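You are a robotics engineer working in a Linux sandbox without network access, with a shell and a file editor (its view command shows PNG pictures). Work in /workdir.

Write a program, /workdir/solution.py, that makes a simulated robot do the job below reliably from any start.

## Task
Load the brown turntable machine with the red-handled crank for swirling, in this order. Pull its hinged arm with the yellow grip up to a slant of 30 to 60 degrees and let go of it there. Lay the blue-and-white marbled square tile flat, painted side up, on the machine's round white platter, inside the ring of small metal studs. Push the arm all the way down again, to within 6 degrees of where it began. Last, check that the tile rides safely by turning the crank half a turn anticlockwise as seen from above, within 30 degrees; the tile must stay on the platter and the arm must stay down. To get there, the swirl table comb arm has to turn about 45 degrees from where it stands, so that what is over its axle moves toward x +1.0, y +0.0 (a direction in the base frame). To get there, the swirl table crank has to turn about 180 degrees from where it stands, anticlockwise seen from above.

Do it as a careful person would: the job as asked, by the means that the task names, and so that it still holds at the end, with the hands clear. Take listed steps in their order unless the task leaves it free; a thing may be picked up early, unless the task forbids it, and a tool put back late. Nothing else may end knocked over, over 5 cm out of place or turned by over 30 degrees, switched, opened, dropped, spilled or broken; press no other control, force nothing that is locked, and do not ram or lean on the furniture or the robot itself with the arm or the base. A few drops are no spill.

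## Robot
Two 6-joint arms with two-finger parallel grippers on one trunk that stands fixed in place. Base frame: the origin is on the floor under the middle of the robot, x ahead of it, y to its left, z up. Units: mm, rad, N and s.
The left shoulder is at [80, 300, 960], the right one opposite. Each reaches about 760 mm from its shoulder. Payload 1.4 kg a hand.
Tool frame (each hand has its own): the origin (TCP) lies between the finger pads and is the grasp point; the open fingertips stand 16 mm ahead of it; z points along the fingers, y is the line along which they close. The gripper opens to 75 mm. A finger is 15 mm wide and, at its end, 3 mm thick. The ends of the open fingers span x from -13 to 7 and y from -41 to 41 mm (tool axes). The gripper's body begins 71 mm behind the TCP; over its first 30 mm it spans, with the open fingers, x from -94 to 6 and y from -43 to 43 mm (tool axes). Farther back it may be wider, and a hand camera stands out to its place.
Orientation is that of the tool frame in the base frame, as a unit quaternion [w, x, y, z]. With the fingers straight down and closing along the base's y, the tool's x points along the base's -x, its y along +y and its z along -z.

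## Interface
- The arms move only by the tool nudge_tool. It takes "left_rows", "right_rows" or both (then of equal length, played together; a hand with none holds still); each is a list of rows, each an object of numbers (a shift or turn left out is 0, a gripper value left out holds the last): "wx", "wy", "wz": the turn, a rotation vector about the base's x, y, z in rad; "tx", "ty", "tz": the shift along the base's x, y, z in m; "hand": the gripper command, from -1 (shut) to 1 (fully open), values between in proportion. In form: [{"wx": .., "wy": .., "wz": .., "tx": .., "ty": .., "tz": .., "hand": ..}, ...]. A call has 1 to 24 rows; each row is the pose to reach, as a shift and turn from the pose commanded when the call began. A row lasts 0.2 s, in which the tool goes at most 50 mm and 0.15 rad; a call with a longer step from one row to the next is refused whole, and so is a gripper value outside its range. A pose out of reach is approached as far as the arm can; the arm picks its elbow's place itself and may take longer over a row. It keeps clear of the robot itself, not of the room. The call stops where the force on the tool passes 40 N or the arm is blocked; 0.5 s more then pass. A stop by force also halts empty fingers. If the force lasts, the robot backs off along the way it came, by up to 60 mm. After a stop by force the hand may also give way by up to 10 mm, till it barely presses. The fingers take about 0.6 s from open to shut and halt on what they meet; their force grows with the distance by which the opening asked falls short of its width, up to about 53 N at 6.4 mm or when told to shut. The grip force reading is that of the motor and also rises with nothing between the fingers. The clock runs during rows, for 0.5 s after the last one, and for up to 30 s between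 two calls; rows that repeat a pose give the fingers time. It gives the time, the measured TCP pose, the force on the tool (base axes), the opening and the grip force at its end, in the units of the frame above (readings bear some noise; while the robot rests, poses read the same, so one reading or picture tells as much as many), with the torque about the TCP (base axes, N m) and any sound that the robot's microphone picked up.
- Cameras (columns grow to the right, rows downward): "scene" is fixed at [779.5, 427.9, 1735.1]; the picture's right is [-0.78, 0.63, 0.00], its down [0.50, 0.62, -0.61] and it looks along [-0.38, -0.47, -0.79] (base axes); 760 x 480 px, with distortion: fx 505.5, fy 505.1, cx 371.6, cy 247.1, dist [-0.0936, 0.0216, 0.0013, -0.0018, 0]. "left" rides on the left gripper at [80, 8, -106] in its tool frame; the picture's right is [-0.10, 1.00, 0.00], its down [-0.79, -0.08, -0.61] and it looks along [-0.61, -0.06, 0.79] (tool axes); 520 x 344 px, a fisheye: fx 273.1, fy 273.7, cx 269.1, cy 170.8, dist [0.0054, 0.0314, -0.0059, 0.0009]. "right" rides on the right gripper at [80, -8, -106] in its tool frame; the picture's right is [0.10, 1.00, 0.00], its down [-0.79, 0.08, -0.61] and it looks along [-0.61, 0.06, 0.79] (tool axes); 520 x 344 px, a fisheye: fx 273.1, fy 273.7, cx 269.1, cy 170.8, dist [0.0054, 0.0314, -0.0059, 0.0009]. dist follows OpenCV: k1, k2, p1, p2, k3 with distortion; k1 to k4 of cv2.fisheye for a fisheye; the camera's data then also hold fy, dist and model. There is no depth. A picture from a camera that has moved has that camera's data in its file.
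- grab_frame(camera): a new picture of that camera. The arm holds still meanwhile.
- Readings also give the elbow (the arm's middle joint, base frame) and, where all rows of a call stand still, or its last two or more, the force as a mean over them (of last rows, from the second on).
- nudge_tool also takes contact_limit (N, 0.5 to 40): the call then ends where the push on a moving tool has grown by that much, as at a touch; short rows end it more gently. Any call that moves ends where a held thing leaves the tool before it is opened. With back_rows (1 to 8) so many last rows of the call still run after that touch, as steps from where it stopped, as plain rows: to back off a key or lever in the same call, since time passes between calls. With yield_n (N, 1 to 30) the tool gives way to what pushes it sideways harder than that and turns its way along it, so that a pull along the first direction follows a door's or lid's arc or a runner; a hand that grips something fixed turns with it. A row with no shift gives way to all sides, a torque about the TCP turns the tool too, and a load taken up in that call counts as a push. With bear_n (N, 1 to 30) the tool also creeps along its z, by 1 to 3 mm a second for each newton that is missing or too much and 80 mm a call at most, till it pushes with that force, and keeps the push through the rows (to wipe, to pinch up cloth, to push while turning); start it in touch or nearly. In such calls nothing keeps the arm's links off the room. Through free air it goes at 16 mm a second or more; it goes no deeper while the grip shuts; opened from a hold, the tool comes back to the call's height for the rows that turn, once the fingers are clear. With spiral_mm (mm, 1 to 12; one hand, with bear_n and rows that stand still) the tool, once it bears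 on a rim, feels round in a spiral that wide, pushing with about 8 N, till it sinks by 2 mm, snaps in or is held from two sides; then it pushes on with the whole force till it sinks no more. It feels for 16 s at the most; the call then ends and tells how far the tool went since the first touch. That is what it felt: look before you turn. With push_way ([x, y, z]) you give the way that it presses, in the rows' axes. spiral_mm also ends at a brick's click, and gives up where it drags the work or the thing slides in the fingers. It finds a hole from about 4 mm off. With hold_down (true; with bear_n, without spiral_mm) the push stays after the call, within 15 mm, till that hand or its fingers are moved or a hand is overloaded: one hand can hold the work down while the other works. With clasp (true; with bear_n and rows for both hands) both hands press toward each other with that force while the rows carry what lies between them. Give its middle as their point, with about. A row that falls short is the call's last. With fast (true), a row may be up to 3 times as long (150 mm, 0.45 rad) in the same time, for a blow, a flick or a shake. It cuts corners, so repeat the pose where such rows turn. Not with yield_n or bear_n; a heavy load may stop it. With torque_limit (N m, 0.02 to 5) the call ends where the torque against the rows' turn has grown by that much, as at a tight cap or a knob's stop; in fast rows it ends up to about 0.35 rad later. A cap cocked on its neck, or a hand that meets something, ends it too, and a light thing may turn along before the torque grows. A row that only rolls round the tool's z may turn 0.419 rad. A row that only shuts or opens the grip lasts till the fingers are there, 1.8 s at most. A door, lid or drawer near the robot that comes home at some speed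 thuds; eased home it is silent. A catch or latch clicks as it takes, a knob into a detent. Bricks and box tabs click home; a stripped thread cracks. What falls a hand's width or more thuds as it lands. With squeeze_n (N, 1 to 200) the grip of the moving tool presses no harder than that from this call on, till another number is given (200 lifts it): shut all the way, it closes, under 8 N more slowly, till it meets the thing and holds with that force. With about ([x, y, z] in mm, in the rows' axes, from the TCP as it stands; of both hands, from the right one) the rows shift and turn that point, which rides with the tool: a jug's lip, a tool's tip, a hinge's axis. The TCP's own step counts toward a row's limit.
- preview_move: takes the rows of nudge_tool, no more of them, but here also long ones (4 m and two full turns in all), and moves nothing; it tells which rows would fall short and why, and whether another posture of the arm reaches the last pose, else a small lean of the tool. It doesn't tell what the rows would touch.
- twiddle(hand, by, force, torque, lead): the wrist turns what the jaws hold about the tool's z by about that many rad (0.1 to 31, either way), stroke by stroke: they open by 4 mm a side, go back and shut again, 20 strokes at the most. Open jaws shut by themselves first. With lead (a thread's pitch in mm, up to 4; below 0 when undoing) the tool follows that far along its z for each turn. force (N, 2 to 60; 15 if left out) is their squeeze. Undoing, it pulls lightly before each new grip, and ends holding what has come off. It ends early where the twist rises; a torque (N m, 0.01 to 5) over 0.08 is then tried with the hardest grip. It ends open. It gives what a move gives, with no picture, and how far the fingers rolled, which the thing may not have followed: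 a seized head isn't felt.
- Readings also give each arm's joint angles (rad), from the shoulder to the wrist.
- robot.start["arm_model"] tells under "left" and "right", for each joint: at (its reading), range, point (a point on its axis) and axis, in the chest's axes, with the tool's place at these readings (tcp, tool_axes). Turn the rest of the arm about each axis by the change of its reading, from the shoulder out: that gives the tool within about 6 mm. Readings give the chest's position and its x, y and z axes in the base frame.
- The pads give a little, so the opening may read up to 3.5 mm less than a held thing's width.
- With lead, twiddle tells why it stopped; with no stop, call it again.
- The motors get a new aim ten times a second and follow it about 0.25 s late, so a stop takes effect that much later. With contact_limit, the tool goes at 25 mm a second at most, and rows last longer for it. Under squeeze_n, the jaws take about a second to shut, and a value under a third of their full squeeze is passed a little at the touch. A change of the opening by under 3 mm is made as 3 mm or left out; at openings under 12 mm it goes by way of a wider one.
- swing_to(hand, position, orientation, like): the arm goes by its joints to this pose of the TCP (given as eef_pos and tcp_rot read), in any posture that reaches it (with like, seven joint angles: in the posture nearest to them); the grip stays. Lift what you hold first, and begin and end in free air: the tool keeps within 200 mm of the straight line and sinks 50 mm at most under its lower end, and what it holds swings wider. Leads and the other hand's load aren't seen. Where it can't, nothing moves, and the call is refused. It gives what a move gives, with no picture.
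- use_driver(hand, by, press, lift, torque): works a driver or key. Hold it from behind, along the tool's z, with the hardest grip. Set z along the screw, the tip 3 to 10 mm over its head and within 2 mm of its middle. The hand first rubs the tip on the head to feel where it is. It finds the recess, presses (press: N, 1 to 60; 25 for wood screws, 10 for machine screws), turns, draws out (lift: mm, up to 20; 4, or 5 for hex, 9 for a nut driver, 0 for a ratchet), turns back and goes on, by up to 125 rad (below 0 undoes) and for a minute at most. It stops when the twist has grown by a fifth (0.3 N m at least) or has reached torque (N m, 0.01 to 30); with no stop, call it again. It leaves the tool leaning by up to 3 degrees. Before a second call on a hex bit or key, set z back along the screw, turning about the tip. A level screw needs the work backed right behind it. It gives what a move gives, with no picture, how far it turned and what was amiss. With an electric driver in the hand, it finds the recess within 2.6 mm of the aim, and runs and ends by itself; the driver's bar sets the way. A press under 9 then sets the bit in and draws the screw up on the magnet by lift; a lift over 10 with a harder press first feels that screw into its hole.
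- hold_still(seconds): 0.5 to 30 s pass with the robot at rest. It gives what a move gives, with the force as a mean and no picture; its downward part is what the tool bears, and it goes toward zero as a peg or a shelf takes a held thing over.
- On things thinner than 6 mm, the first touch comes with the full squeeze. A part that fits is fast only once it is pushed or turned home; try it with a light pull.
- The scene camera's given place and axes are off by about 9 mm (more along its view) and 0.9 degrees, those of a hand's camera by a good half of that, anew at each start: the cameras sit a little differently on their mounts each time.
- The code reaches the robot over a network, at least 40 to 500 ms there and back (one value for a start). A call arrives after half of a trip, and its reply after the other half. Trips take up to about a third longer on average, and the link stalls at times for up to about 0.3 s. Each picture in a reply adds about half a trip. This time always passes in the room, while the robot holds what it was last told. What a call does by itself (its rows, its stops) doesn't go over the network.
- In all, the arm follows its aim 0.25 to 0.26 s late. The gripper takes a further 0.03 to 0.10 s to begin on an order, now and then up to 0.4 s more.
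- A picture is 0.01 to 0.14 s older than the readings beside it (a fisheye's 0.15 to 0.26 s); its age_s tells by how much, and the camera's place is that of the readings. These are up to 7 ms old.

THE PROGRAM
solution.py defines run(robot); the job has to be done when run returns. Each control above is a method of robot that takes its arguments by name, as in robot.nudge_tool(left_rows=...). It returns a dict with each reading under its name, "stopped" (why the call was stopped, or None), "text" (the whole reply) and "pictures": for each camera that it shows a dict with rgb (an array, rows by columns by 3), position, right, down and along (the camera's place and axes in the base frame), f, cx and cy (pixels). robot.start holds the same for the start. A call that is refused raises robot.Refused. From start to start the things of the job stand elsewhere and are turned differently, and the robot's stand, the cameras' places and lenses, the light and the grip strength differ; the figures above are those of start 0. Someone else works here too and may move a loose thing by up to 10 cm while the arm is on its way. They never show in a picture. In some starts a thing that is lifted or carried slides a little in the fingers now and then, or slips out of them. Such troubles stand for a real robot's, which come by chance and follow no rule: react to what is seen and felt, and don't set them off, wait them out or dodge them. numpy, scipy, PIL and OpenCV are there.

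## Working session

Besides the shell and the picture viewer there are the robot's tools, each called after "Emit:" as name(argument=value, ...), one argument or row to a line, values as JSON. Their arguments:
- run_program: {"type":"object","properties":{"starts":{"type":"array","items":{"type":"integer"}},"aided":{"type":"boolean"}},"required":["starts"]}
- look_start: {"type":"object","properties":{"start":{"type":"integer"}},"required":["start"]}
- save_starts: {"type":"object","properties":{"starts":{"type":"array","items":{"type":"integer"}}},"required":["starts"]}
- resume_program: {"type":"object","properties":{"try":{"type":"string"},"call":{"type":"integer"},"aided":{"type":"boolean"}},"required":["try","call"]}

Start 0 reads:
clock: 0.0
left_eef_pos: [304.2, 298.1, 888.8]
left_tcp_rot: [-0.003, 0.005, 1.0, -0.003]
left_force: [-0.4, -0.5, 0.2]
left_torque: [-0.03, 0.03, 0.04]
left_finger_gap: 75.1
left_grasp_force: 0.1
left_joint angles: [0.005, 0.133, 0.0, 2.056, 0.958, 1.564, -0.005]
left_elbow: [114.9, 299.8, 1222.0]
right_eef_pos: [306.5, -300.6, 884.5]
right_tcp_rot: [0.002, -0.003, 1.0, -0.003]
right_force: [0.2, 0.8, 0.3]
right_torque: [-0.01, -0.04, -0.02]
right_finger_gap: 75.1
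right_grasp_force: 0.1
right_joint angles: [0.003, 0.138, 0.0, 2.065, 0.934, 1.578, -0.003]
right_elbow: [116.0, -299.8, 1220.9]
chest position: [0.0, -0.0, 959.9]
chest axes: [[1.0, 0.0, 0.0], [0.0, 1.0, 0.0], [0.0, 0.0, 1.0]]
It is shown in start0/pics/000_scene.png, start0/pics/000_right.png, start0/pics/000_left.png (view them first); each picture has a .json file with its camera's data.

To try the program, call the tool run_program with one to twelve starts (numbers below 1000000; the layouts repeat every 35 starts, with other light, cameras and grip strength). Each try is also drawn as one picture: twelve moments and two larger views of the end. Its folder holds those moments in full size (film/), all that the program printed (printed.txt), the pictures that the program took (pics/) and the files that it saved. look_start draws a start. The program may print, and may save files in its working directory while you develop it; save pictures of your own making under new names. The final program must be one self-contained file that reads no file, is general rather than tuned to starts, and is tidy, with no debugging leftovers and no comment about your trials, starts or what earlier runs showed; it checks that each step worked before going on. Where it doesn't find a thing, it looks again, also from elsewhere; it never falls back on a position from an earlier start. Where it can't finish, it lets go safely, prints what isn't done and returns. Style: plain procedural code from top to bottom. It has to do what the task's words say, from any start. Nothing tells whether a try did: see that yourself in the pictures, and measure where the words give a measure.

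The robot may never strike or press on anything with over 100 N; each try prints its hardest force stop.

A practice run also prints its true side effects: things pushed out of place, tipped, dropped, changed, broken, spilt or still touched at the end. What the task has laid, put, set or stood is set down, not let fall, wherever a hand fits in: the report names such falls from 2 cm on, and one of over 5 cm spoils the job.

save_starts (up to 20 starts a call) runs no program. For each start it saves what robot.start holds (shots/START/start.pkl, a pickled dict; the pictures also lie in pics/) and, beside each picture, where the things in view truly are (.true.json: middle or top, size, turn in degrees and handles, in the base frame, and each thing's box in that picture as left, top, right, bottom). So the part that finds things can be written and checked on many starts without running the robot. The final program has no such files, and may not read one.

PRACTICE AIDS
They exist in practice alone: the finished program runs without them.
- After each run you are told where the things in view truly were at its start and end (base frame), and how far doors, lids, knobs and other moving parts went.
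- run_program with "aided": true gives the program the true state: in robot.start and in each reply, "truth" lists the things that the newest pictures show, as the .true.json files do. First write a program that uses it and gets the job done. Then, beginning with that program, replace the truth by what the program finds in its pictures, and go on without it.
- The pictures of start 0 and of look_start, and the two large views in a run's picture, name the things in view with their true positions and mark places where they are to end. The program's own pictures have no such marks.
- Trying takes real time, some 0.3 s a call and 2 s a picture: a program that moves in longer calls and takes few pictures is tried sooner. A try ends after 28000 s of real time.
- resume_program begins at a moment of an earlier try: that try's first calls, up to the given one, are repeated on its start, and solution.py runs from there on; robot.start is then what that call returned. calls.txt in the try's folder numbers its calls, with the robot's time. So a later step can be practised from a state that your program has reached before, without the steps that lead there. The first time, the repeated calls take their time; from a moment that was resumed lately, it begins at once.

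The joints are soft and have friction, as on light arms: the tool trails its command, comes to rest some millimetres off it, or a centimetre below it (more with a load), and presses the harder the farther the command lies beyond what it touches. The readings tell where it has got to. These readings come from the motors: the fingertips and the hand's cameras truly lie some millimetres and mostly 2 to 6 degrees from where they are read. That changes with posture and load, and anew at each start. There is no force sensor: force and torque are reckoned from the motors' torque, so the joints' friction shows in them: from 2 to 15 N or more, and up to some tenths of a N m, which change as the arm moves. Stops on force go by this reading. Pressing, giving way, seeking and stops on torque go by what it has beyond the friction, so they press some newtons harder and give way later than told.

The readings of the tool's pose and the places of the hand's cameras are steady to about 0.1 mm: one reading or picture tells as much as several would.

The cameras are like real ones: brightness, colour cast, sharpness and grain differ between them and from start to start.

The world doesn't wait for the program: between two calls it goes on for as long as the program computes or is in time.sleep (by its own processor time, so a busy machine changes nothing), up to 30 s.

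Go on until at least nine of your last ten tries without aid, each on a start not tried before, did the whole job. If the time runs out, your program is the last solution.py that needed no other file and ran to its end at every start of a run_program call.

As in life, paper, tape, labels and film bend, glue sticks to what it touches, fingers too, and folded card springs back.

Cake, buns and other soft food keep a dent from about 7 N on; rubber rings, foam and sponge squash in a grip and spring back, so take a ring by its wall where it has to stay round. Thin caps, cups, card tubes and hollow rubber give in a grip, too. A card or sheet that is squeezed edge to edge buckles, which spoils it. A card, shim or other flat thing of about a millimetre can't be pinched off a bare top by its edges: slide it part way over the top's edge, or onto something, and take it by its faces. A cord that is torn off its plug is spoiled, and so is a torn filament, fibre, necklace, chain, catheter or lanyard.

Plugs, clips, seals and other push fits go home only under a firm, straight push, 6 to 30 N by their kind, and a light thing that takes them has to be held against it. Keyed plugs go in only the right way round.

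```bash
cd /workdir; ls -laR . | head -50; for f in start0/pics/*.json; do echo $f; cat $f; echo; done; nproc; python3 -c "import cv2, scipy, numpy; print(cv2.__version__, scipy.__version__, numpy.__version__)"
```

```text
.:
total 16
drwxr-xr-x  4 agent agent 4096 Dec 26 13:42 .
drwxr-xr-x 22 root  root  4096 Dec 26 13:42 ..
drwxr-xr-x  2 agent agent 4096 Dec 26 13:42 pics
drwxr-xr-x  3 agent agent 4096 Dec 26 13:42 start0

./pics:
total 8
drwxr-xr-x 2 agent agent 4096 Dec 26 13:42 .
drwxr-xr-x 4 agent agent 4096 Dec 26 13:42 ..

./start0:
total 12
drwxr-xr-x 3 agent agent 4096 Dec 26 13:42 .
drwxr-xr-x 4 agent agent 4096 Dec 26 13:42 ..
drwxr-xr-x 2 agent agent 4096 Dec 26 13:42 pics

./start0/pics:
total 944
drwxr-xr-x 2 agent agent   4096 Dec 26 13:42 .
drwxr-xr-x 3 agent agent   4096 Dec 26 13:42 ..
-rw-r--r-- 1 agent agent    272 Jan  1  1970 000_left.json
-rw-r--r-- 1 agent agent 212438 Jan  1  1970 000_left.png
-rw-r--r-- 1 agent agent    272 Jan  1  1970 000_right.json
-rw-r--r-- 1 agent agent 243878 Jan  1  1970 000_right.png
-rw-r--r-- 1 agent agent    275 Jan  1  1970 000_scene.json
-rw-r--r-- 1 agent agent 483478 Jan  1  1970 000_scene.png
start0/pics/000_left.json
{"position": [225.7, 306.6, 994.5], "right": [0.1066, 0.9942, -0.007], "down": [0.7888, -0.0803, 0.6094], "along": [0.6054, -0.0704, -0.7928], "f": 273.1, "cx": 269.1, "cy": 170.8, "fy": 273.7, "dist": [0.0054, 0.0314, -0.0059, 0.0009], "model": "fisheye", "age_s": 0.241}
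start0/pics/000_right.json
{"position": [226.3, -307.6, 989.7], "right": [-0.1051, 0.9944, -0.0078], "down": [0.7831, 0.0876, 0.6157], "along": [0.613, 0.0587, -0.7879], "f": 273.1, "cx": 269.1, "cy": 170.8, "fy": 273.7, "dist": [0.0054, 0.0314, -0.0059, 0.0009], "model": "fisheye", "age_s": 0.216}
start0/pics/000_scene.json
{"position": [779.5, 427.9, 1735.1], "right": [-0.7772, 0.6293, 0.0], "down": [0.4995, 0.6169, -0.6082], "along": [-0.3827, -0.4727, -0.7938], "f": 505.5, "cx": 371.6, "cy": 247.1, "fy": 505.1, "dist": [-0.0936, 0.0216, 0.0013, -0.0018, 0], "model": "radial", "age_s": 0.061}
2
4.12.0 1.16.1 2.3.5
```

View /workdir/start0/pics/000_scene.png

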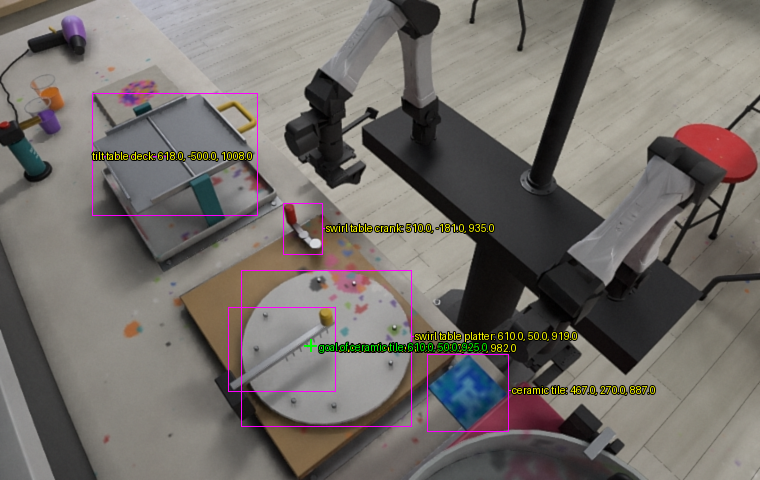

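View /workdir/start0/pics/000_right.png

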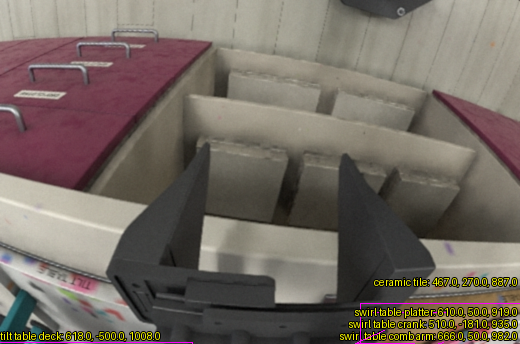

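View /workdir/start0/pics/000_left.png

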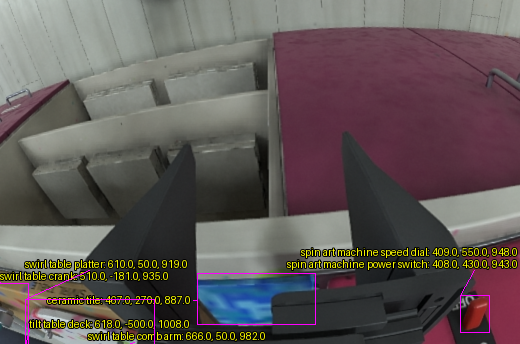

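Emit:
save_starts(
  starts=[0,1,2,3,4,5,6,7,8,9,10,11,12,13,14,15,16,17,18,19],
)

```text
shots/0: start.pkl, pics/000_scene.true.json, pics/000_right.true.json, pics/000_left.true.json
shots/1: start.pkl, pics/000_scene.true.json, pics/000_right.true.json, pics/000_left.true.json
shots/2: start.pkl, pics/000_scene.true.json, pics/000_right.true.json, pics/000_left.true.json
shots/3: start.pkl, pics/000_scene.true.json, pics/000_right.true.json, pics/000_left.true.json
shots/4: start.pkl, pics/000_scene.true.json, pics/000_right.true.json, pics/000_left.true.json
shots/5: start.pkl, pics/000_scene.true.json, pics/000_right.true.json, pics/000_left.true.json
shots/6: start.pkl, pics/000_scene.true.json, pics/000_right.true.json, pics/000_left.true.json
shots/7: start.pkl, pics/000_scene.true.json, pics/000_right.true.json, pics/000_left.true.json
shots/8: start.pkl, pics/000_scene.true.json, pics/000_right.true.json, pics/000_left.true.json
shots/9: start.pkl, pics/000_scene.true.json, pics/000_right.true.json, pics/000_left.true.json
shots/10: start.pkl, pics/000_scene.true.json, pics/000_right.true.json, pics/000_left.true.json
shots/11: start.pkl, pics/000_scene.true.json, pics/000_right.true.json, pics/000_left.true.json
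shots/12: start.pkl, pics/000_scene.true.json, pics/000_right.true.json, pics/000_left.true.json
shots/13: start.pkl, pics/000_scene.true.json, pics/000_right.true.json, pics/000_left.true.json
shots/14: start.pkl, pics/000_scene.true.json, pics/000_right.true.json, pics/000_left.true.json
shots/15: start.pkl, pics/000_scene.true.json, pics/000_right.true.json, pics/000_left.true.json
shots/16: start.pkl, pics/000_scene.true.json, pics/000_right.true.json, pics/000_left.true.json
shots/17: start.pkl, pics/000_scene.true.json, pics/000_right.true.json, pics/000_left.true.json
shots/18: start.pkl, pics/000_scene.true.json, pics/000_right.true.json, pics/000_left.true.json
shots/19: start.pkl, pics/000_scene.true.json, pics/000_right.true.json, pics/000_left.true.json
```

```bash
cd /workdir; ls shots/0 shots/0/pics; cat shots/0/pics/000_scene.true.json; echo; cat shots/0/pics/000_left.true.json; python3 -c "
import pickle
s=pickle.load(open('shots/0/start.pkl','rb'))
for k,v in s.items():
    if k=='pictures':
        for c,p in v.items(): print(c,{a:(b if a!='rgb' else b.shape) for a,b in p.items()})
    else: print(k,repr(v))
"
```

```text
shots/0:
pics
start.pkl

shots/0/pics:
000_left.json
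000_left.png
000_left.true.json
000_right.json
000_right.png
000_right.true.json
000_scene.json
000_scene.png
000_scene.true.json
{"time_s": 0.0, "things": [{"name": "swirl table comb arm", "centre": [666.0, 50.0, 982.0], "handles": [[602.0, 50.0, 1002.0]], "moves": "turns", "axis": [0.0, 1.0, 0.0], "pivot": [790.0, 50.0, 976.0], "now": -0.0, "shut_open": [0.0, 95.0], "box": [228, 307, 335, 391]}, {"name": "ceramic tile", "centre": [467.0, 270.0, 887.0], "size": [100.0, 100.0, 7.0], "yaw": -180.0, "tilt": 0, "foot_top_z": [884.0, 891.0], "box": [427, 354, 508, 431]}, {"name": "swirl table platter top", "top": [610.0, 50.0, 925.0], "size": [208.0, 208.0], "yaw": -90.0}, {"name": "swirl table crank", "centre": [510.0, -181.0, 935.0], "handles": [[510.0, -217.0, 954.0]], "moves": "turns", "axis": [0.0, 0.0, 1.0], "pivot": [510.0, -172.0, 910.0], "now": 0.0, "shut_open": [0.0, 360.0], "box": [283, 203, 322, 254]}, {"name": "spin art machine power switch", "centre": [408.0, 430.0, 943.0], "handles": [[402.0, 430.0, 940.0]], "moves": "turns", "axis": [0.0, 1.0, 0.0], "pivot": [420.0, 430.0, 948.0], "now": -0.0, "shut_open": [0.0, 50.0]}, {"name": "spin art machine speed dial", "centre": [409.0, 550.0, 948.0], "handles": [[403.0, 550.0, 948.0]], "moves": "turns", "axis": [1.0, 0.0, 0.0], "pivot": [420.0, 550.0, 948.0], "now": 0.0, "shut_open": [0.0, 120.0]}, {"name": "tilt table deck", "centre": [618.0, -500.0, 1008.0], "handles": [[445.0, -500.0, 1007.0]], "moves": "turns", "axis": [0.0, -1.0, 0.0], "pivot": [630.0, -500.0, 1007.0], "now": 0.0, "shut_open": [0.0, 28.0], "box": [92, 93, 257, 215]}, {"name": "swirl table platter", "centre": [610.0, 50.0, 919.0], "moves": "turns", "axis": [0.0, 0.0, 1.0], "pivot": [610.0, 50.0, 920.0], "now": 0.0, "shut_open": [0.0, 360.0], "box":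 [241, 270, 411, 426]}]}
{"time_s": 0.0, "things": [{"name": "swirl table comb arm", "centre": [666.0, 50.0, 982.0], "handles": [[602.0, 50.0, 1002.0]], "moves": "turns", "axis": [0.0, 1.0, 0.0], "pivot": [790.0, 50.0, 976.0], "now": -0.0, "shut_open": [0.0, 95.0], "box": [88, 358, 180, 429]}, {"name": "ceramic tile", "centre": [467.0, 270.0, 887.0], "size": [100.0, 100.0, 7.0], "yaw": -180.0, "tilt": 0, "foot_top_z": [884.0, 891.0], "box": [197, 273, 315, 324]}, {"name": "swirl table platter top", "top": [610.0, 50.0, 925.0], "size": [208.0, 208.0], "yaw": -90.0}, {"name": "swirl table crank", "centre": [510.0, -181.0, 935.0], "handles": [[510.0, -217.0, 954.0]], "moves": "turns", "axis": [0.0, 0.0, 1.0], "pivot": [510.0, -172.0, 910.0], "now": 0.0, "shut_open": [0.0, 360.0], "box": [-44, 283, 28, 360]}, {"name": "spin art machine power switch", "centre": [408.0, 430.0, 943.0], "handles": [[402.0, 430.0, 940.0]], "moves": "turns", "axis": [0.0, 1.0, 0.0], "pivot": [420.0, 430.0, 948.0], "now": -0.0, "shut_open": [0.0, 50.0], "box": [460, 295, 489, 332]}, {"name": "spin art machine speed dial", "centre": [409.0, 550.0, 948.0], "handles": [[403.0, 550.0, 948.0]], "moves": "turns", "axis": [1.0, 0.0, 0.0], "pivot": [420.0, 550.0, 948.0], "now": 0.0, "shut_open": [0.0, 120.0], "box": [549, 259, 587, 315]}, {"name": "tilt table deck", "centre": [618.0, -500.0, 1008.0], "handles": [[445.0, -500.0, 1007.0]], "moves": "turns", "axis": [0.0, -1.0, 0.0], "pivot": [630.0, -500.0, 1007.0], "now": 0.0, "shut_open": [0.0, 28.0], "box": [-27, 345, 25, 383]}, {"name": "swirl table platter", "centre": [610.0, 50.0, 919.0], "moves": "turns", "axis": [0.0, 0.0, 1.0], "pivot": [610.0, 50.0, 920.0], "now": 0.0, "shut_open": [0.0, 360.0], "box": [25, 299, 154, 375]}]}stopped None
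text 'clock: 0.0\nleft_eef_pos: [304.2, 298.1, 888.8]\nleft_tcp_rot: [-0.003, 0.005, 1.0, -0.003]\nleft_force: [-0.4, -0.5, 0.2]\nleft_torque: [-0.03, 0.03, 0.04]\nleft_finger_gap: 75.1\nleft_grasp_force: 0.1\nleft_joint angles: [0.005, 0.133, 0.0, 2.056, 0.958, 1.564, -0.005]\nleft_elbow: [114.9, 299.8, 1222.0]\nright_eef_pos: [306.5, -300.6, 884.5]\nright_tcp_rot: [0.002, -0.003, 1.0, -0.003]\nright_force: [0.2, 0.8, 0.3]\nright_torque: [-0.01, -0.04, -0.02]\nright_finger_gap: 75.1\nright_grasp_force: 0.1\nright_joint angles: [0.003, 0.138, 0.0, 2.065, 0.934, 1.578, -0.003]\nright_elbow: [116.0, -299.8, 1220.9]\nchest position: [0.0, -0.0, 959.9]\nchest axes: [[1.0, 0.0, 0.0], [0.0, 1.0, 0.0], [0.0, 0.0, 1.0]]'
clock 0.0
left_eef_pos [304.2, 298.1, 888.8]
left_tcp_rot [-0.003, 0.005, 1.0, -0.003]
left_force [-0.4, -0.5, 0.2]
left_torque [-0.03, 0.03, 0.04]
left_finger_gap 75.1
left_grasp_force 0.1
left_joint angles [0.005, 0.133, 0.0, 2.056, 0.958, 1.564, -0.005]
left_elbow [114.9, 299.8, 1222.0]
right_eef_pos [306.5, -300.6, 884.5]
right_tcp_rot [0.002, -0.003, 1.0, -0.003]
right_force [0.2, 0.8, 0.3]
right_torque [-0.01, -0.04, -0.02]
right_finger_gap 75.1
right_grasp_force 0.1
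right_joint angles [0.003, 0.138, 0.0, 2.065, 0.934, 1.578, -0.003]
right_elbow [116.0, -299.8, 1220.9]
chest position [0.0, -0.0, 959.9]
chest axes [[1.0, 0.0, 0.0], [0.0, 1.0, 0.0], [0.0, 0.0, 1.0]]
scene {'position': array([ 779.5,  427.9, 1735.1]), 'right': array([-0.7772,  0.6293,  0.    ]), 'down': array([ 0.4995,  0.6169, -0.6082]), 'along': array([-0.3827, -0.4727, -0.7938]), 'f': 505.5, 'cx': 371.6, 'cy': 247.1, 'fy': 505.1, 'dist': array([-0.0936,  0.0216,  0.0013, -0.0018,  0.    ]), 'model': 'radial', 'age_s': 0.061, 'rgb': (480, 760, 3)}
right {'position': array([ 226.3, -307.6,  989.7]), 'right': array([-0.1051,  0.9944, -0.0078]), 'down': array([0.7831, 0.0876, 0.6157]), 'along': array([ 0.613 ,  0.0587, -0.7879]), 'f': 273.1, 'cx': 269.1, 'cy': 170.8, 'fy': 273.7, 'dist': array([ 0.0054,  0.0314, -0.0059,  0.0009]), 'model': 'fisheye', 'age_s': 0.216, 'rgb': (344, 520, 3)}
left {'position': array([225.7, 306.6, 994.5]), 'right': array([ 0.1066,  0.9942, -0.007 ]), 'down': array([ 0.7888, -0.0803,  0.6094]), 'along': array([ 0.6054, -0.0704, -0.7928]), 'f': 273.1, 'cx': 269.1, 'cy': 170.8, 'fy': 273.7, 'dist': array([ 0.0054,  0.0314, -0.0059,  0.0009]), 'model': 'fisheye', 'age_s': 0.241, 'rgb': (344, 520, 3)}
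arm_model {'left': {'at': [0.00471, 0.13265, 0.0, 2.05547, 0.95853, 1.56469, -0.00489], 'range': [[-2.58309, 3.01942], [-1.53589, 2.05949], [0.0, 0.0], [0.03491, 3.05433], [-1.53589, 1.53589], [0.03491, 3.10669], [-2.05949, 2.05949]], 'point': [[60.0, 300.0, -40.9], [80.0, 299.9, 0.0], [80.0, 299.9, 0.0], [114.9, 299.7, 261.7], [349.4, 298.6, 168.8], [388.5, 298.5, 94.6], [348.9, 298.4, 59.5]], 'axis': [[0.0, 0.0, -1.0], [0.0046, 1.0, 0.0], [0.0, 0.0, 0.0], [0.0046, 1.0, 0.0], [0.0046, 1.0, 0.0], [1.0, -0.0046, -0.0051], [0.0051, 0.0061, 1.0]], 'slides': [False, False, False, False, False, False, False], 'tcp': [304.2, 298.1, -71.3], 'tool_axes': [[-0.9999, 0.0096, 0.0051], [0.0096, 0.9999, -0.0062], [-0.0051, -0.0061, -1.0]]}, 'right': {'at': [0.00332, 0.13858, 0.0, 2.06525, 0.93375, 1.5776, -0.00384], 'range': [[-2.58309, 3.01942], [-1.53589, 2.05949], [0.0, 0.0], [0.03491, 3.05433], [-1.53589, 1.53589], [0.03491, 3.10669], [-2.05949, 2.05949]], 'point': [[60.0, -300.0, -40.9], [80.0, -299.9, 0.0], [80.0, -299.9, 0.0], [116.4, -299.8, 261.5], [349.5, -299.0, 164.9], [389.3, -298.9, 91.1], [349.9, -299.3, 55.6]], 'axis': [[0.0, 0.0, 1.0], [-0.0034, 1.0, 0.0], [0.0, 0.0, 0.0], [-0.0034, 1.0, 0.0], [-0.0034, 1.0, 0.0], [-1.0, -0.0034, -0.0042], [0.0042, -0.0068, -1.0]], 'slides': [False, False, False, False, False, False, False], 'tcp': [306.5, -300.5, -75.5], 'tool_axes': [[-1.0, -0.0072, -0.0041], [-0.0071, 1.0, -0.0068], [0.0042, -0.0068, -1.0]]}}
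```

```bash
cd /workdir; cat > tools_list.py <<'E'
import json,glob,pickle,sys
import numpy as np
for s in sorted([int(p.split('/')[1]) for p in glob.glob('shots/*')]):
    t=json.load(open(f'shots/{s}/pics/000_scene.true.json'))['things']
    d={x['name']:x for x in t}
    st=pickle.load(open(f'shots/{s}/start.pkl','rb'))
    print(s,'cam',st['pictures']['scene']['position'],st['pictures']['scene']['along'],round(st['pictures']['scene']['f']),st['pictures']['scene']['rgb'].shape,'chest',st['chest position'],'L',st['left_eef_pos'])
    for n in ['swirl table comb arm','swirl table crank']:
        if n in d: x=d[n]; print('    ',n,x['centre'],x['handles'],'piv',x['pivot'],x['axis'],x['now'])
    for n in ['ceramic tile','swirl table platter top']:
        if n in d: x=d[n]; print('    ',n,x.get('centre',x.get('top')),x['size'],x['yaw'],x.get('foot_top_z'))
    print('    others',[ (n,d[n].get('centre')) for n in d if not n.startswith('swirl') and n!='ceramic tile'])
E
python3 tools_list.py
python3 -c "
from PIL import Image
for k in range(4):
    W=Image.new('RGB',(1520,1440))
    for i in range(6):
        s=k*6+i
        if s<20: W.paste(Image.open(f'shots/{s}/pics/000_scene.png'),((i%2)*760,(i//2)*480))
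    W.save(f'/tmp/m{k}.png')
"
```

```text
0 cam [ 779.5  427.9 1735.1] [-0.3827 -0.4727 -0.7938] 506 (480, 760, 3) chest [0.0, -0.0, 959.9] L [304.2, 298.1, 888.8]
     swirl table comb arm [666.0, 50.0, 982.0] [[602.0, 50.0, 1002.0]] piv [790.0, 50.0, 976.0] [0.0, 1.0, 0.0] -0.0
     swirl table crank [510.0, -181.0, 935.0] [[510.0, -217.0, 954.0]] piv [510.0, -172.0, 910.0] [0.0, 0.0, 1.0] 0.0
     ceramic tile [467.0, 270.0, 887.0] [100.0, 100.0, 7.0] -180.0 [884.0, 891.0]
     swirl table platter top [610.0, 50.0, 925.0] [208.0, 208.0] -90.0 None
    others [('spin art machine power switch', [408.0, 430.0, 943.0]), ('spin art machine speed dial', [409.0, 550.0, 948.0]), ('tilt table deck', [618.0, -500.0, 1008.0])]
1 cam [ 777.4  564.2 1565.6] [-0.5003 -0.5776 -0.6451] 536 (480, 760, 3) chest [-0.0, 0.1, 960.0] L [300.6, 245.3, 885.5]
     swirl table comb arm [616.0, 50.0, 982.0] [[552.0, 50.0, 1002.0]] piv [740.0, 50.0, 976.0] [0.0, 1.0, 0.0] -0.0
     swirl table crank [460.0, -181.0, 935.0] [[460.0, -217.0, 954.0]] piv [460.0, -172.0, 910.0] [0.0, 0.0, 1.0] 0.0
     ceramic tile [423.0, 270.0, 887.0] [100.0, 100.0, 7.0] -180.0 [884.0, 891.0]
     swirl table platter top [560.0, 50.0, 925.0] [208.0, 208.0] -90.0 None
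    others [('spin art machine power switch', [358.0, 430.0, 943.0]), ('tilt table deck', [568.0, -500.0, 1008.0]), ('spin art machine platter', [600.0, 550.0, 1033.0])]
2 cam [ 534.3 -552.8 1632.2] [-0.1032  0.7572 -0.645 ] 606 (480, 760, 3) chest [0.0, 0.2, 959.9] L [306.8, 297.7, 884.2]
     swirl table comb arm [616.0, 150.0, 982.0] [[552.0, 150.0, 1002.0]] piv [740.0, 150.0, 976.0] [0.0, 1.0, 0.0] -0.0
     swirl table crank [460.0, -81.0, 935.0] [[460.0, -117.0, 954.0]] piv [460.0, -72.0, 910.0] [0.0, 0.0, 1.0] 0.0
     ceramic tile [429.0, 370.0, 887.0] [100.0, 100.0, 7.0] -180.0 [884.0, 891.0]
     swirl table platter top [560.0, 150.0, 925.0] [208.0, 208.0] -90.0 None
    others [('spin art machine power switch', [358.0, 530.0, 943.0]), ('tilt table deck', [568.0, -400.0, 1008.0]), ('spin art machine speed dial', [359.0, 650.0, 948.0])]
3 cam [ 865.7 -550.3 1548.5] [-0.5314  0.641  -0.5538] 606 (480, 760, 3) chest [-0.1, 0.1, 960.0] L [302.4, 298.5, 887.0]
     swirl table comb arm [666.0, 100.0, 982.0] [[602.0, 100.0, 1002.0]] piv [790.0, 100.0, 976.0] [0.0, 1.0, 0.0] -0.0
     swirl table crank [510.0, -131.0, 935.0] [[510.0, -167.0, 954.0]] piv [510.0, -122.0, 910.0] [0.0, 0.0, 1.0] 0.0
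     ceramic tile [486.0, 320.0, 887.0] [100.0, 100.0, 7.0] -180.0 [884.0, 891.0]
     swirl table platter top [610.0, 100.0, 925.0] [208.0, 208.0] -90.0 None
    others [('spin art machine power switch', [408.0, 480.0, 943.0]), ('spin art machine speed dial', [409.0, 600.0, 948.0]), ('tilt table deck', [618.0, -450.0, 1008.0])]
4 cam [ 834.2  368.3 1688. ] [-0.5256 -0.3667 -0.7676] 484 (480, 760, 3) chest [-0.1, -0.1, 959.9] L [300.1, 246.2, 884.7]
     swirl table comb arm [616.0, 50.0, 982.0] [[552.0, 50.0, 1002.0]] piv [740.0, 50.0, 976.0] [0.0, 1.0, 0.0] -0.0
     swirl table crank [460.0, -181.0, 935.0] [[460.0, -217.0, 954.0]] piv [460.0, -172.0, 910.0] [0.0, 0.0, 1.0] 0.0
     ceramic tile [419.0, 270.0, 887.0] [100.0, 100.0, 7.0] -180.0 [884.0, 891.0]
     swirl table platter top [560.0, 50.0, 925.0] [208.0, 208.0] -90.0 None
    others [('spin art machine power switch', [358.0, 430.0, 943.0]), ('tilt table deck', [568.0, -500.0, 1008.0])]
5 cam [ 829.9 -425.2 1656. ] [-0.4726  0.5586 -0.6817] 606 (480, 760, 3) chest [0.0, -0.0, 960.1] L [309.1, 298.2, 886.3]
     swirl table comb arm [616.0, 100.0, 982.0] [[552.0, 100.0, 1002.0]] piv [740.0, 100.0, 976.0] [0.0, 1.0, 0.0] -0.0
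     swirl table crank [460.0, -131.0, 935.0] [[460.0, -167.0, 954.0]] piv [460.0, -122.0, 910.0] [0.0, 0.0, 1.0] 0.0
     ceramic tile [442.0, 320.0, 887.0] [100.0, 100.0, 7.0] -180.0 [884.0, 891.0]
     swirl table platter top [560.0, 100.0, 925.0] [208.0, 208.0] -90.0 None
    others [('spin art machine power switch', [358.0, 480.0, 943.0]), ('tilt table deck', [568.0, -450.0, 1008.0]), ('spin art machine platter', [600.0, 600.0, 1033.0])]
6 cam [ 924.2  519.1 2035.5] [-0.4426 -0.3932 -0.8059] 606 (480, 760, 3) chest [-0.1, -0.1, 959.8] L [303.8, 298.1, 888.4]
     swirl table comb arm [666.0, 0.0, 982.0] [[602.0, 0.0, 1002.0]] piv [790.0, 0.0, 976.0] [0.0, 1.0, 0.0] -0.0
     swirl table crank [510.0, -231.0, 935.0] [[510.0, -267.0, 954.0]] piv [510.0, -222.0, 910.0] [0.0, 0.0, 1.0] 0.0
     ceramic tile [482.0, 220.0, 887.0] [100.0, 100.0, 7.0] -180.0 [884.0, 891.0]
     swirl table platter top [610.0, 0.0, 925.0] [208.0, 208.0] -90.0 None
    others [('spin art machine speed dial', [409.0, 500.0, 948.0]), ('tilt table deck', [618.0, -550.0, 1008.0]), ('spin art machine platter', [650.0, 500.0, 1033.0]), ('spin art machine lid', [644.0, 499.0, 1076.0])]
7 cam [ 195.2  684.4 1607.4] [ 0.2406 -0.7063 -0.6658] 522 (480, 760, 3) chest [0.1, -0.1, 960.0] L [305.5, 300.1, 884.3]
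     swirl table comb arm [666.0, 100.0, 982.0] [[602.0, 100.0, 1002.0]] piv [790.0, 100.0, 976.0] [0.0, 1.0, 0.0] -0.0
     swirl table crank [510.0, -131.0, 935.0] [[510.0, -167.0, 954.0]] piv [510.0, -122.0, 910.0] [0.0, 0.0, 1.0] 0.0
     ceramic tile [481.0, 320.0, 887.0] [100.0, 100.0, 7.0] -180.0 [884.0, 891.0]
     swirl table platter top [610.0, 100.0, 925.0] [208.0, 208.0] -90.0 None
    others [('spin art machine power switch', [408.0, 480.0, 943.0]), ('spin art machine speed dial', [409.0, 600.0, 948.0]), ('tilt table deck', [618.0, -450.0, 1008.0])]
8 cam [ 377.7  653.6 1606.7] [ 0.0657 -0.7564 -0.6509] 570 (480, 760, 3) chest [0.2, 0.1, 959.9] L [306.9, 300.2, 885.2]
     swirl table comb arm [666.0, 0.0, 982.0] [[602.0, 0.0, 1002.0]] piv [790.0, 0.0, 976.0] [0.0, 1.0, 0.0] -0.0
     swirl table crank [510.0, -231.0, 935.0] [[510.0, -267.0, 954.0]] piv [510.0, -222.0, 910.0] [0.0, 0.0, 1.0] 0.0
     ceramic tile [478.0, 220.0, 887.0] [100.0, 100.0, 7.0] -180.0 [884.0, 891.0]
     swirl table platter top [610.0, 0.0, 925.0] [208.0, 208.0] -90.0 None
    others [('spin art machine power switch', [408.0, 380.0, 943.0]), ('spin art machine speed dial', [409.0, 500.0, 948.0]), ('tilt table deck', [618.0, -550.0, 1008.0]), ('spin art machine platter', [650.0, 500.0, 1033.0]), ('spin art machine lid', [644.0, 499.0, 1076.0])]
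9 cam [ 748.2  615.5 1521.6] [-0.4698 -0.6491 -0.5983] 561 (480, 760, 3) chest [-0.0, -0.0, 960.1] L [298.7, 244.4, 884.6]
     swirl table comb arm [616.0, 50.0, 982.0] [[552.0, 50.0, 1002.0]] piv [740.0, 50.0, 976.0] [0.0, 1.0, 0.0] -0.0
     swirl table crank [460.0, -181.0, 935.0] [[460.0, -217.0, 954.0]] piv [460.0, -172.0, 910.0] [0.0, 0.0, 1.0] 0.0
     ceramic tile [420.0, 270.0, 887.0] [100.0, 100.0, 7.0] -180.0 [884.0, 891.0]
     swirl table platter top [560.0, 50.0, 925.0] [208.0, 208.0] -90.0 None
    others [('spin art machine power switch', [358.0, 430.0, 943.0]), ('tilt table deck', [568.0, -500.0, 1008.0])]
10 cam [ 835.1  456.  1661.4] [-0.503  -0.4712 -0.7245] 517 (480, 760, 3) chest [-0.1, -0.1, 959.9] L [306.8, 302.1, 885.9]
     swirl table comb arm [666.0, 0.0, 982.0] [[602.0, 0.0, 1002.0]] piv [790.0, 0.0, 976.0] [0.0, 1.0, 0.0] -0.0
     swirl table crank [510.0, -231.0, 935.0] [[510.0, -267.0, 954.0]] piv [510.0, -222.0, 910.0] [0.0, 0.0, 1.0] 0.0
     ceramic tile [456.0, 220.0, 887.0] [100.0, 100.0, 7.0] -180.0 [884.0, 891.0]
     swirl table platter top [610.0, 0.0, 925.0] [208.0, 208.0] -90.0 None
    others [('spin art machine speed dial', [409.0, 500.0, 948.0]), ('tilt table deck', [618.0, -550.0, 1008.0]), ('spin art machine platter', [650.0, 500.0, 1033.0]), ('spin art machine lid', [644.0, 499.0, 1076.0])]
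11 cam [ 130.2  539.7 1726.2] [ 0.2779 -0.5475 -0.7894] 535 (480, 760, 3) chest [-0.0, -0.1, 959.9] L [305.2, 302.4, 884.7]
     swirl table comb arm [666.0, 100.0, 982.0] [[602.0, 100.0, 1002.0]] piv [790.0, 100.0, 976.0] [0.0, 1.0, 0.0] -0.0
     swirl table crank [510.0, -131.0, 935.0] [[510.0, -167.0, 954.0]] piv [510.0, -122.0, 910.0] [0.0, 0.0, 1.0] 0.0
     ceramic tile [474.0, 320.0, 887.0] [100.0, 100.0, 7.0] -180.0 [884.0, 891.0]
     swirl table platter top [610.0, 100.0, 925.0] [208.0, 208.0] -90.0 None
    others [('spin art machine power switch', [408.0, 480.0, 943.0]), ('tilt table deck', [618.0, -450.0, 1008.0])]
12 cam [ 760.   585.1 1717.7] [-0.4265 -0.5759 -0.6975] 603 (480, 760, 3) chest [0.0, 0.0, 960.0] L [237.4, 462.5, 1034.5]
     swirl table comb arm [616.0, 0.0, 982.0] [[552.0, 0.0, 1002.0]] piv [740.0, 0.0, 976.0] [0.0, 1.0, 0.0] -0.0
     swirl table crank [460.0, -231.0, 935.0] [[460.0, -267.0, 954.0]] piv [460.0, -222.0, 910.0] [0.0, 0.0, 1.0] 0.0
     ceramic tile [430.0, 220.0, 887.0] [100.0, 100.0, 7.0] -180.0 [884.0, 891.0]
     swirl table platter top [560.0, 0.0, 925.0] [208.0, 208.0] -90.0 None
    others [('spin art machine speed dial', [359.0, 500.0, 948.0]), ('spin art machine lid', [594.0, 499.0, 1076.0]), ('spin art machine platter', [600.0, 500.0, 1033.0]), ('tilt table deck', [568.0, -550.0, 1008.0])]
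13 cam [ 845.2 -481.3 1633.9] [-0.5166  0.5296 -0.6728] 606 (480, 760, 3) chest [0.1, 0.1, 960.0] L [306.0, 299.9, 885.1]
     swirl table comb arm [666.0, 50.0, 982.0] [[602.0, 50.0, 1002.0]] piv [790.0, 50.0, 976.0] [0.0, 1.0, 0.0] -0.0
     swirl table crank [510.0, -181.0, 935.0] [[510.0, -217.0, 954.0]] piv [510.0, -172.0, 910.0] [0.0, 0.0, 1.0] 0.0
     ceramic tile [478.0, 270.0, 887.0] [100.0, 100.0, 7.0] -180.0 [884.0, 891.0]
     swirl table platter top [610.0, 50.0, 925.0] [208.0, 208.0] -90.0 None
    others [('spin art machine power switch', [408.0, 430.0, 943.0]), ('spin art machine speed dial', [409.0, 550.0, 948.0]), ('tilt table deck', [618.0, -500.0, 1008.0])]
14 cam [ 549.2  703.7 1523.5] [-0.2203 -0.787  -0.5762] 586 (480, 760, 3) chest [0.1, 0.1, 959.9] L [298.8, 246.1, 885.5]
     swirl table comb arm [616.0, 50.0, 982.0] [[552.0, 50.0, 1002.0]] piv [740.0, 50.0, 976.0] [0.0, 1.0, 0.0] -0.0
     swirl table crank [460.0, -181.0, 935.0] [[460.0, -217.0, 954.0]] piv [460.0, -172.0, 910.0] [0.0, 0.0, 1.0] 0.0
     ceramic tile [439.0, 270.0, 887.0] [100.0, 100.0, 7.0] -180.0 [884.0, 891.0]
     swirl table platter top [560.0, 50.0, 925.0] [208.0, 208.0] -90.0 None
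    others [('spin art machine power switch', [358.0, 430.0, 943.0]), ('tilt table deck', [568.0, -500.0, 1008.0])]
15 cam [ 593.7 -554.8 1702.2] [-0.2545  0.6451 -0.7204] 606 (480, 760, 3) chest [0.0, -0.1, 960.0] L [305.8, 298.5, 884.6]
     swirl table comb arm [666.0, 100.0, 982.0] [[602.0, 100.0, 1002.0]] piv [790.0, 100.0, 976.0] [0.0, 1.0, 0.0] -0.0
     swirl table crank [510.0, -131.0, 935.0] [[510.0, -167.0, 954.0]] piv [510.0, -122.0, 910.0] [0.0, 0.0, 1.0] 0.0
     ceramic tile [480.0, 319.0, 887.0] [100.0, 100.0, 7.0] -88.0 [884.0, 891.0]
     swirl table platter top [610.0, 100.0, 925.0] [208.0, 208.0] -90.0 None
    others [('spin art machine power switch', [408.0, 480.0, 943.0]), ('spin art machine speed dial', [409.0, 600.0, 948.0]), ('tilt table deck', [618.0, -450.0, 1008.0])]
16 cam [ 835.2 -442.9 1616.8] [-0.5095  0.5494 -0.6622] 606 (480, 760, 3) chest [0.0, 0.1, 960.0] L [298.6, 242.1, 884.9]
     swirl table comb arm [616.0, 50.0, 982.0] [[552.0, 50.0, 1002.0]] piv [740.0, 50.0, 976.0] [0.0, 1.0, 0.0] -0.0
     swirl table crank [460.0, -181.0, 935.0] [[460.0, -217.0, 954.0]] piv [460.0, -172.0, 910.0] [0.0, 0.0, 1.0] 0.0
     ceramic tile [419.0, 270.0, 887.0] [100.0, 100.0, 7.0] -180.0 [884.0, 891.0]
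     swirl table platter top [560.0, 50.0, 925.0] [208.0, 208.0] -90.0 None
    others [('spin art machine power switch', [358.0, 430.0, 943.0]), ('tilt table deck', [568.0, -500.0, 1008.0])]
17 cam [ 897.8 -523.9 1539.7] [-0.513   0.6446 -0.5669] 606 (480, 760, 3) chest [-0.1, 0.1, 959.9] L [302.7, 300.3, 890.5]
     swirl table comb arm [666.0, 50.0, 982.0] [[602.0, 50.0, 1002.0]] piv [790.0, 50.0, 976.0] [0.0, 1.0, 0.0] -0.0
     swirl table crank [510.0, -181.0, 935.0] [[510.0, -217.0, 954.0]] piv [510.0, -172.0, 910.0] [0.0, 0.0, 1.0] 0.0
     ceramic tile [427.0, 270.0, 887.0] [100.0, 100.0, 7.0] -88.0 [879.0, 896.0]
     swirl table platter top [610.0, 50.0, 925.0] [208.0, 208.0] -90.0 None
    others [('spin art machine power switch', [408.0, 430.0, 943.0]), ('spin art machine speed dial', [409.0, 550.0, 948.0]), ('tilt table deck', [618.0, -500.0, 1008.0])]
18 cam [ 675.9  604.  1610.3] [-0.2255 -0.7141 -0.6627] 568 (480, 760, 3) chest [0.1, -0.1, 960.0] L [305.7, 299.2, 884.9]
     swirl table comb arm [666.0, 0.0, 982.0] [[602.0, 0.0, 1002.0]] piv [790.0, 0.0, 976.0] [0.0, 1.0, 0.0] -0.0
     swirl table crank [510.0, -231.0, 935.0] [[510.0, -267.0, 954.0]] piv [510.0, -222.0, 910.0] [0.0, 0.0, 1.0] 0.0
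     ceramic tile [477.0, 220.0, 887.0] [100.0, 100.0, 7.0] -180.0 [884.0, 891.0]
     swirl table platter top [610.0, 0.0, 925.0] [208.0, 208.0] -90.0 None
    others [('spin art machine power switch', [408.0, 380.0, 943.0]), ('spin art machine speed dial', [409.0, 500.0, 948.0]), ('tilt table deck', [618.0, -550.0, 1008.0]), ('spin art machine platter', [650.0, 500.0, 1033.0]), ('spin art machine lid', [644.0, 499.0, 1076.0])]
19 cam [ 892.3 -194.4 1759.7] [-0.5296  0.1821 -0.8285] 606 (480, 760, 3) chest [-0.2, 0.0, 960.1] L [305.9, 298.1, 887.4]
     swirl table comb arm [666.0, 0.0, 982.0] [[602.0, 0.0, 1002.0]] piv [790.0, 0.0, 976.0] [0.0, 1.0, 0.0] -0.0
     swirl table crank [510.0, -231.0, 935.0] [[510.0, -267.0, 954.0]] piv [510.0, -222.0, 910.0] [0.0, 0.0, 1.0] 0.0
     ceramic tile [495.0, 220.0, 887.0] [100.0, 100.0, 7.0] -180.0 [884.0, 891.0]
     swirl table platter top [610.0, 0.0, 925.0] [208.0, 208.0] -90.0 None
    others [('spin art machine speed dial', [409.0, 500.0, 948.0]), ('tilt table deck', [618.0, -550.0, 1008.0]), ('spin art machine platter', [650.0, 500.0, 1033.0]), ('spin art machine lid', [644.0, 499.0, 1076.0])]
```

View /tmp/m0.png

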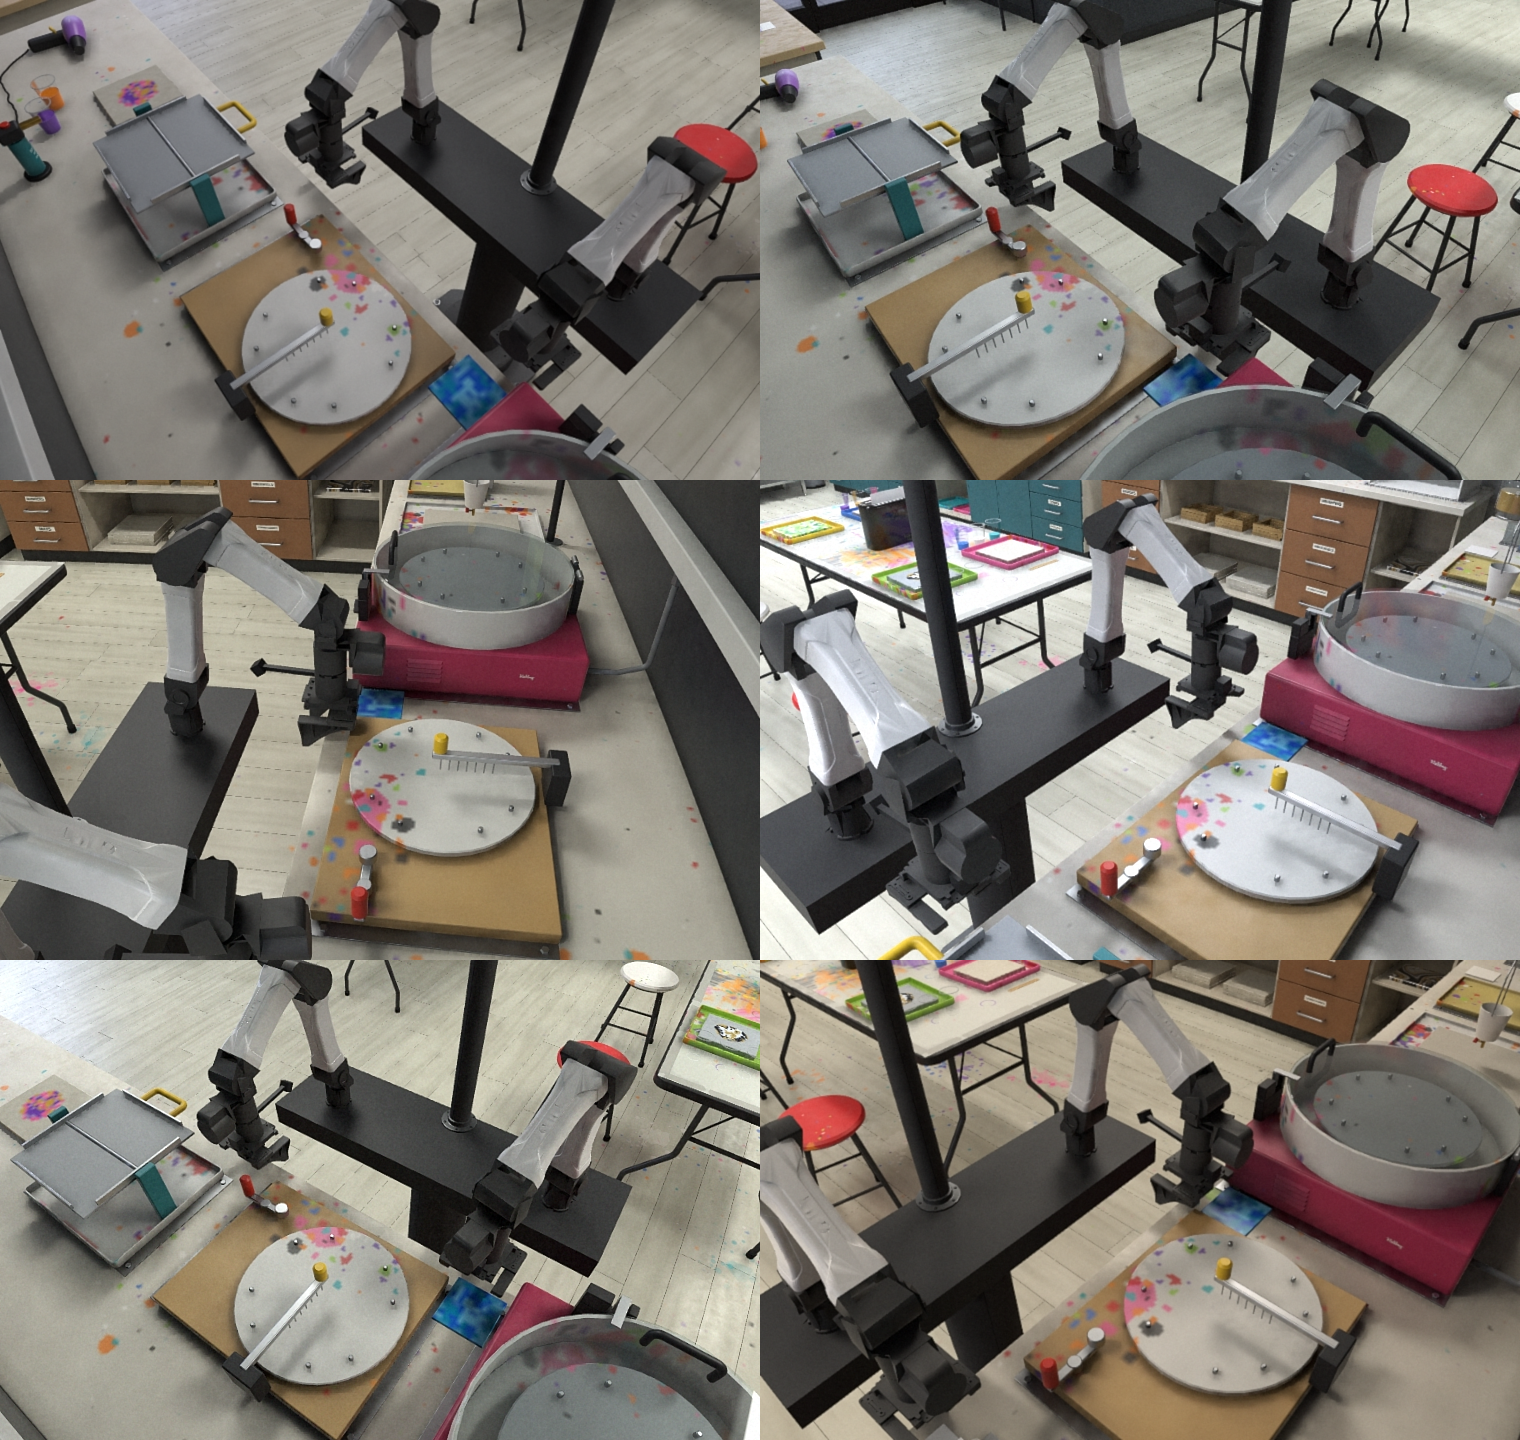

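```bash
cd /workdir; python3 -c "
from PIL import Image
import json
W=Image.new('RGB',(1600,1280))
for s in range(20):
    t=json.load(open(f'shots/{s}/pics/000_scene.true.json'))['things']
    b=[x for x in t if x['name']=='ceramic tile'][0].get('box')
    if not b: continue
    cx,cy=(b[0]+b[2])//2,(b[1]+b[3])//2
    W.paste(Image.open(f'shots/{s}/pics/000_scene.png').crop((cx-80,cy-80,cx+80,cy+80)).resize((320,320),Image.LANCZOS),((s%5)*320,(s//5)*320))
W.save('/tmp/t.png')
"
```

```text
(no output)
```

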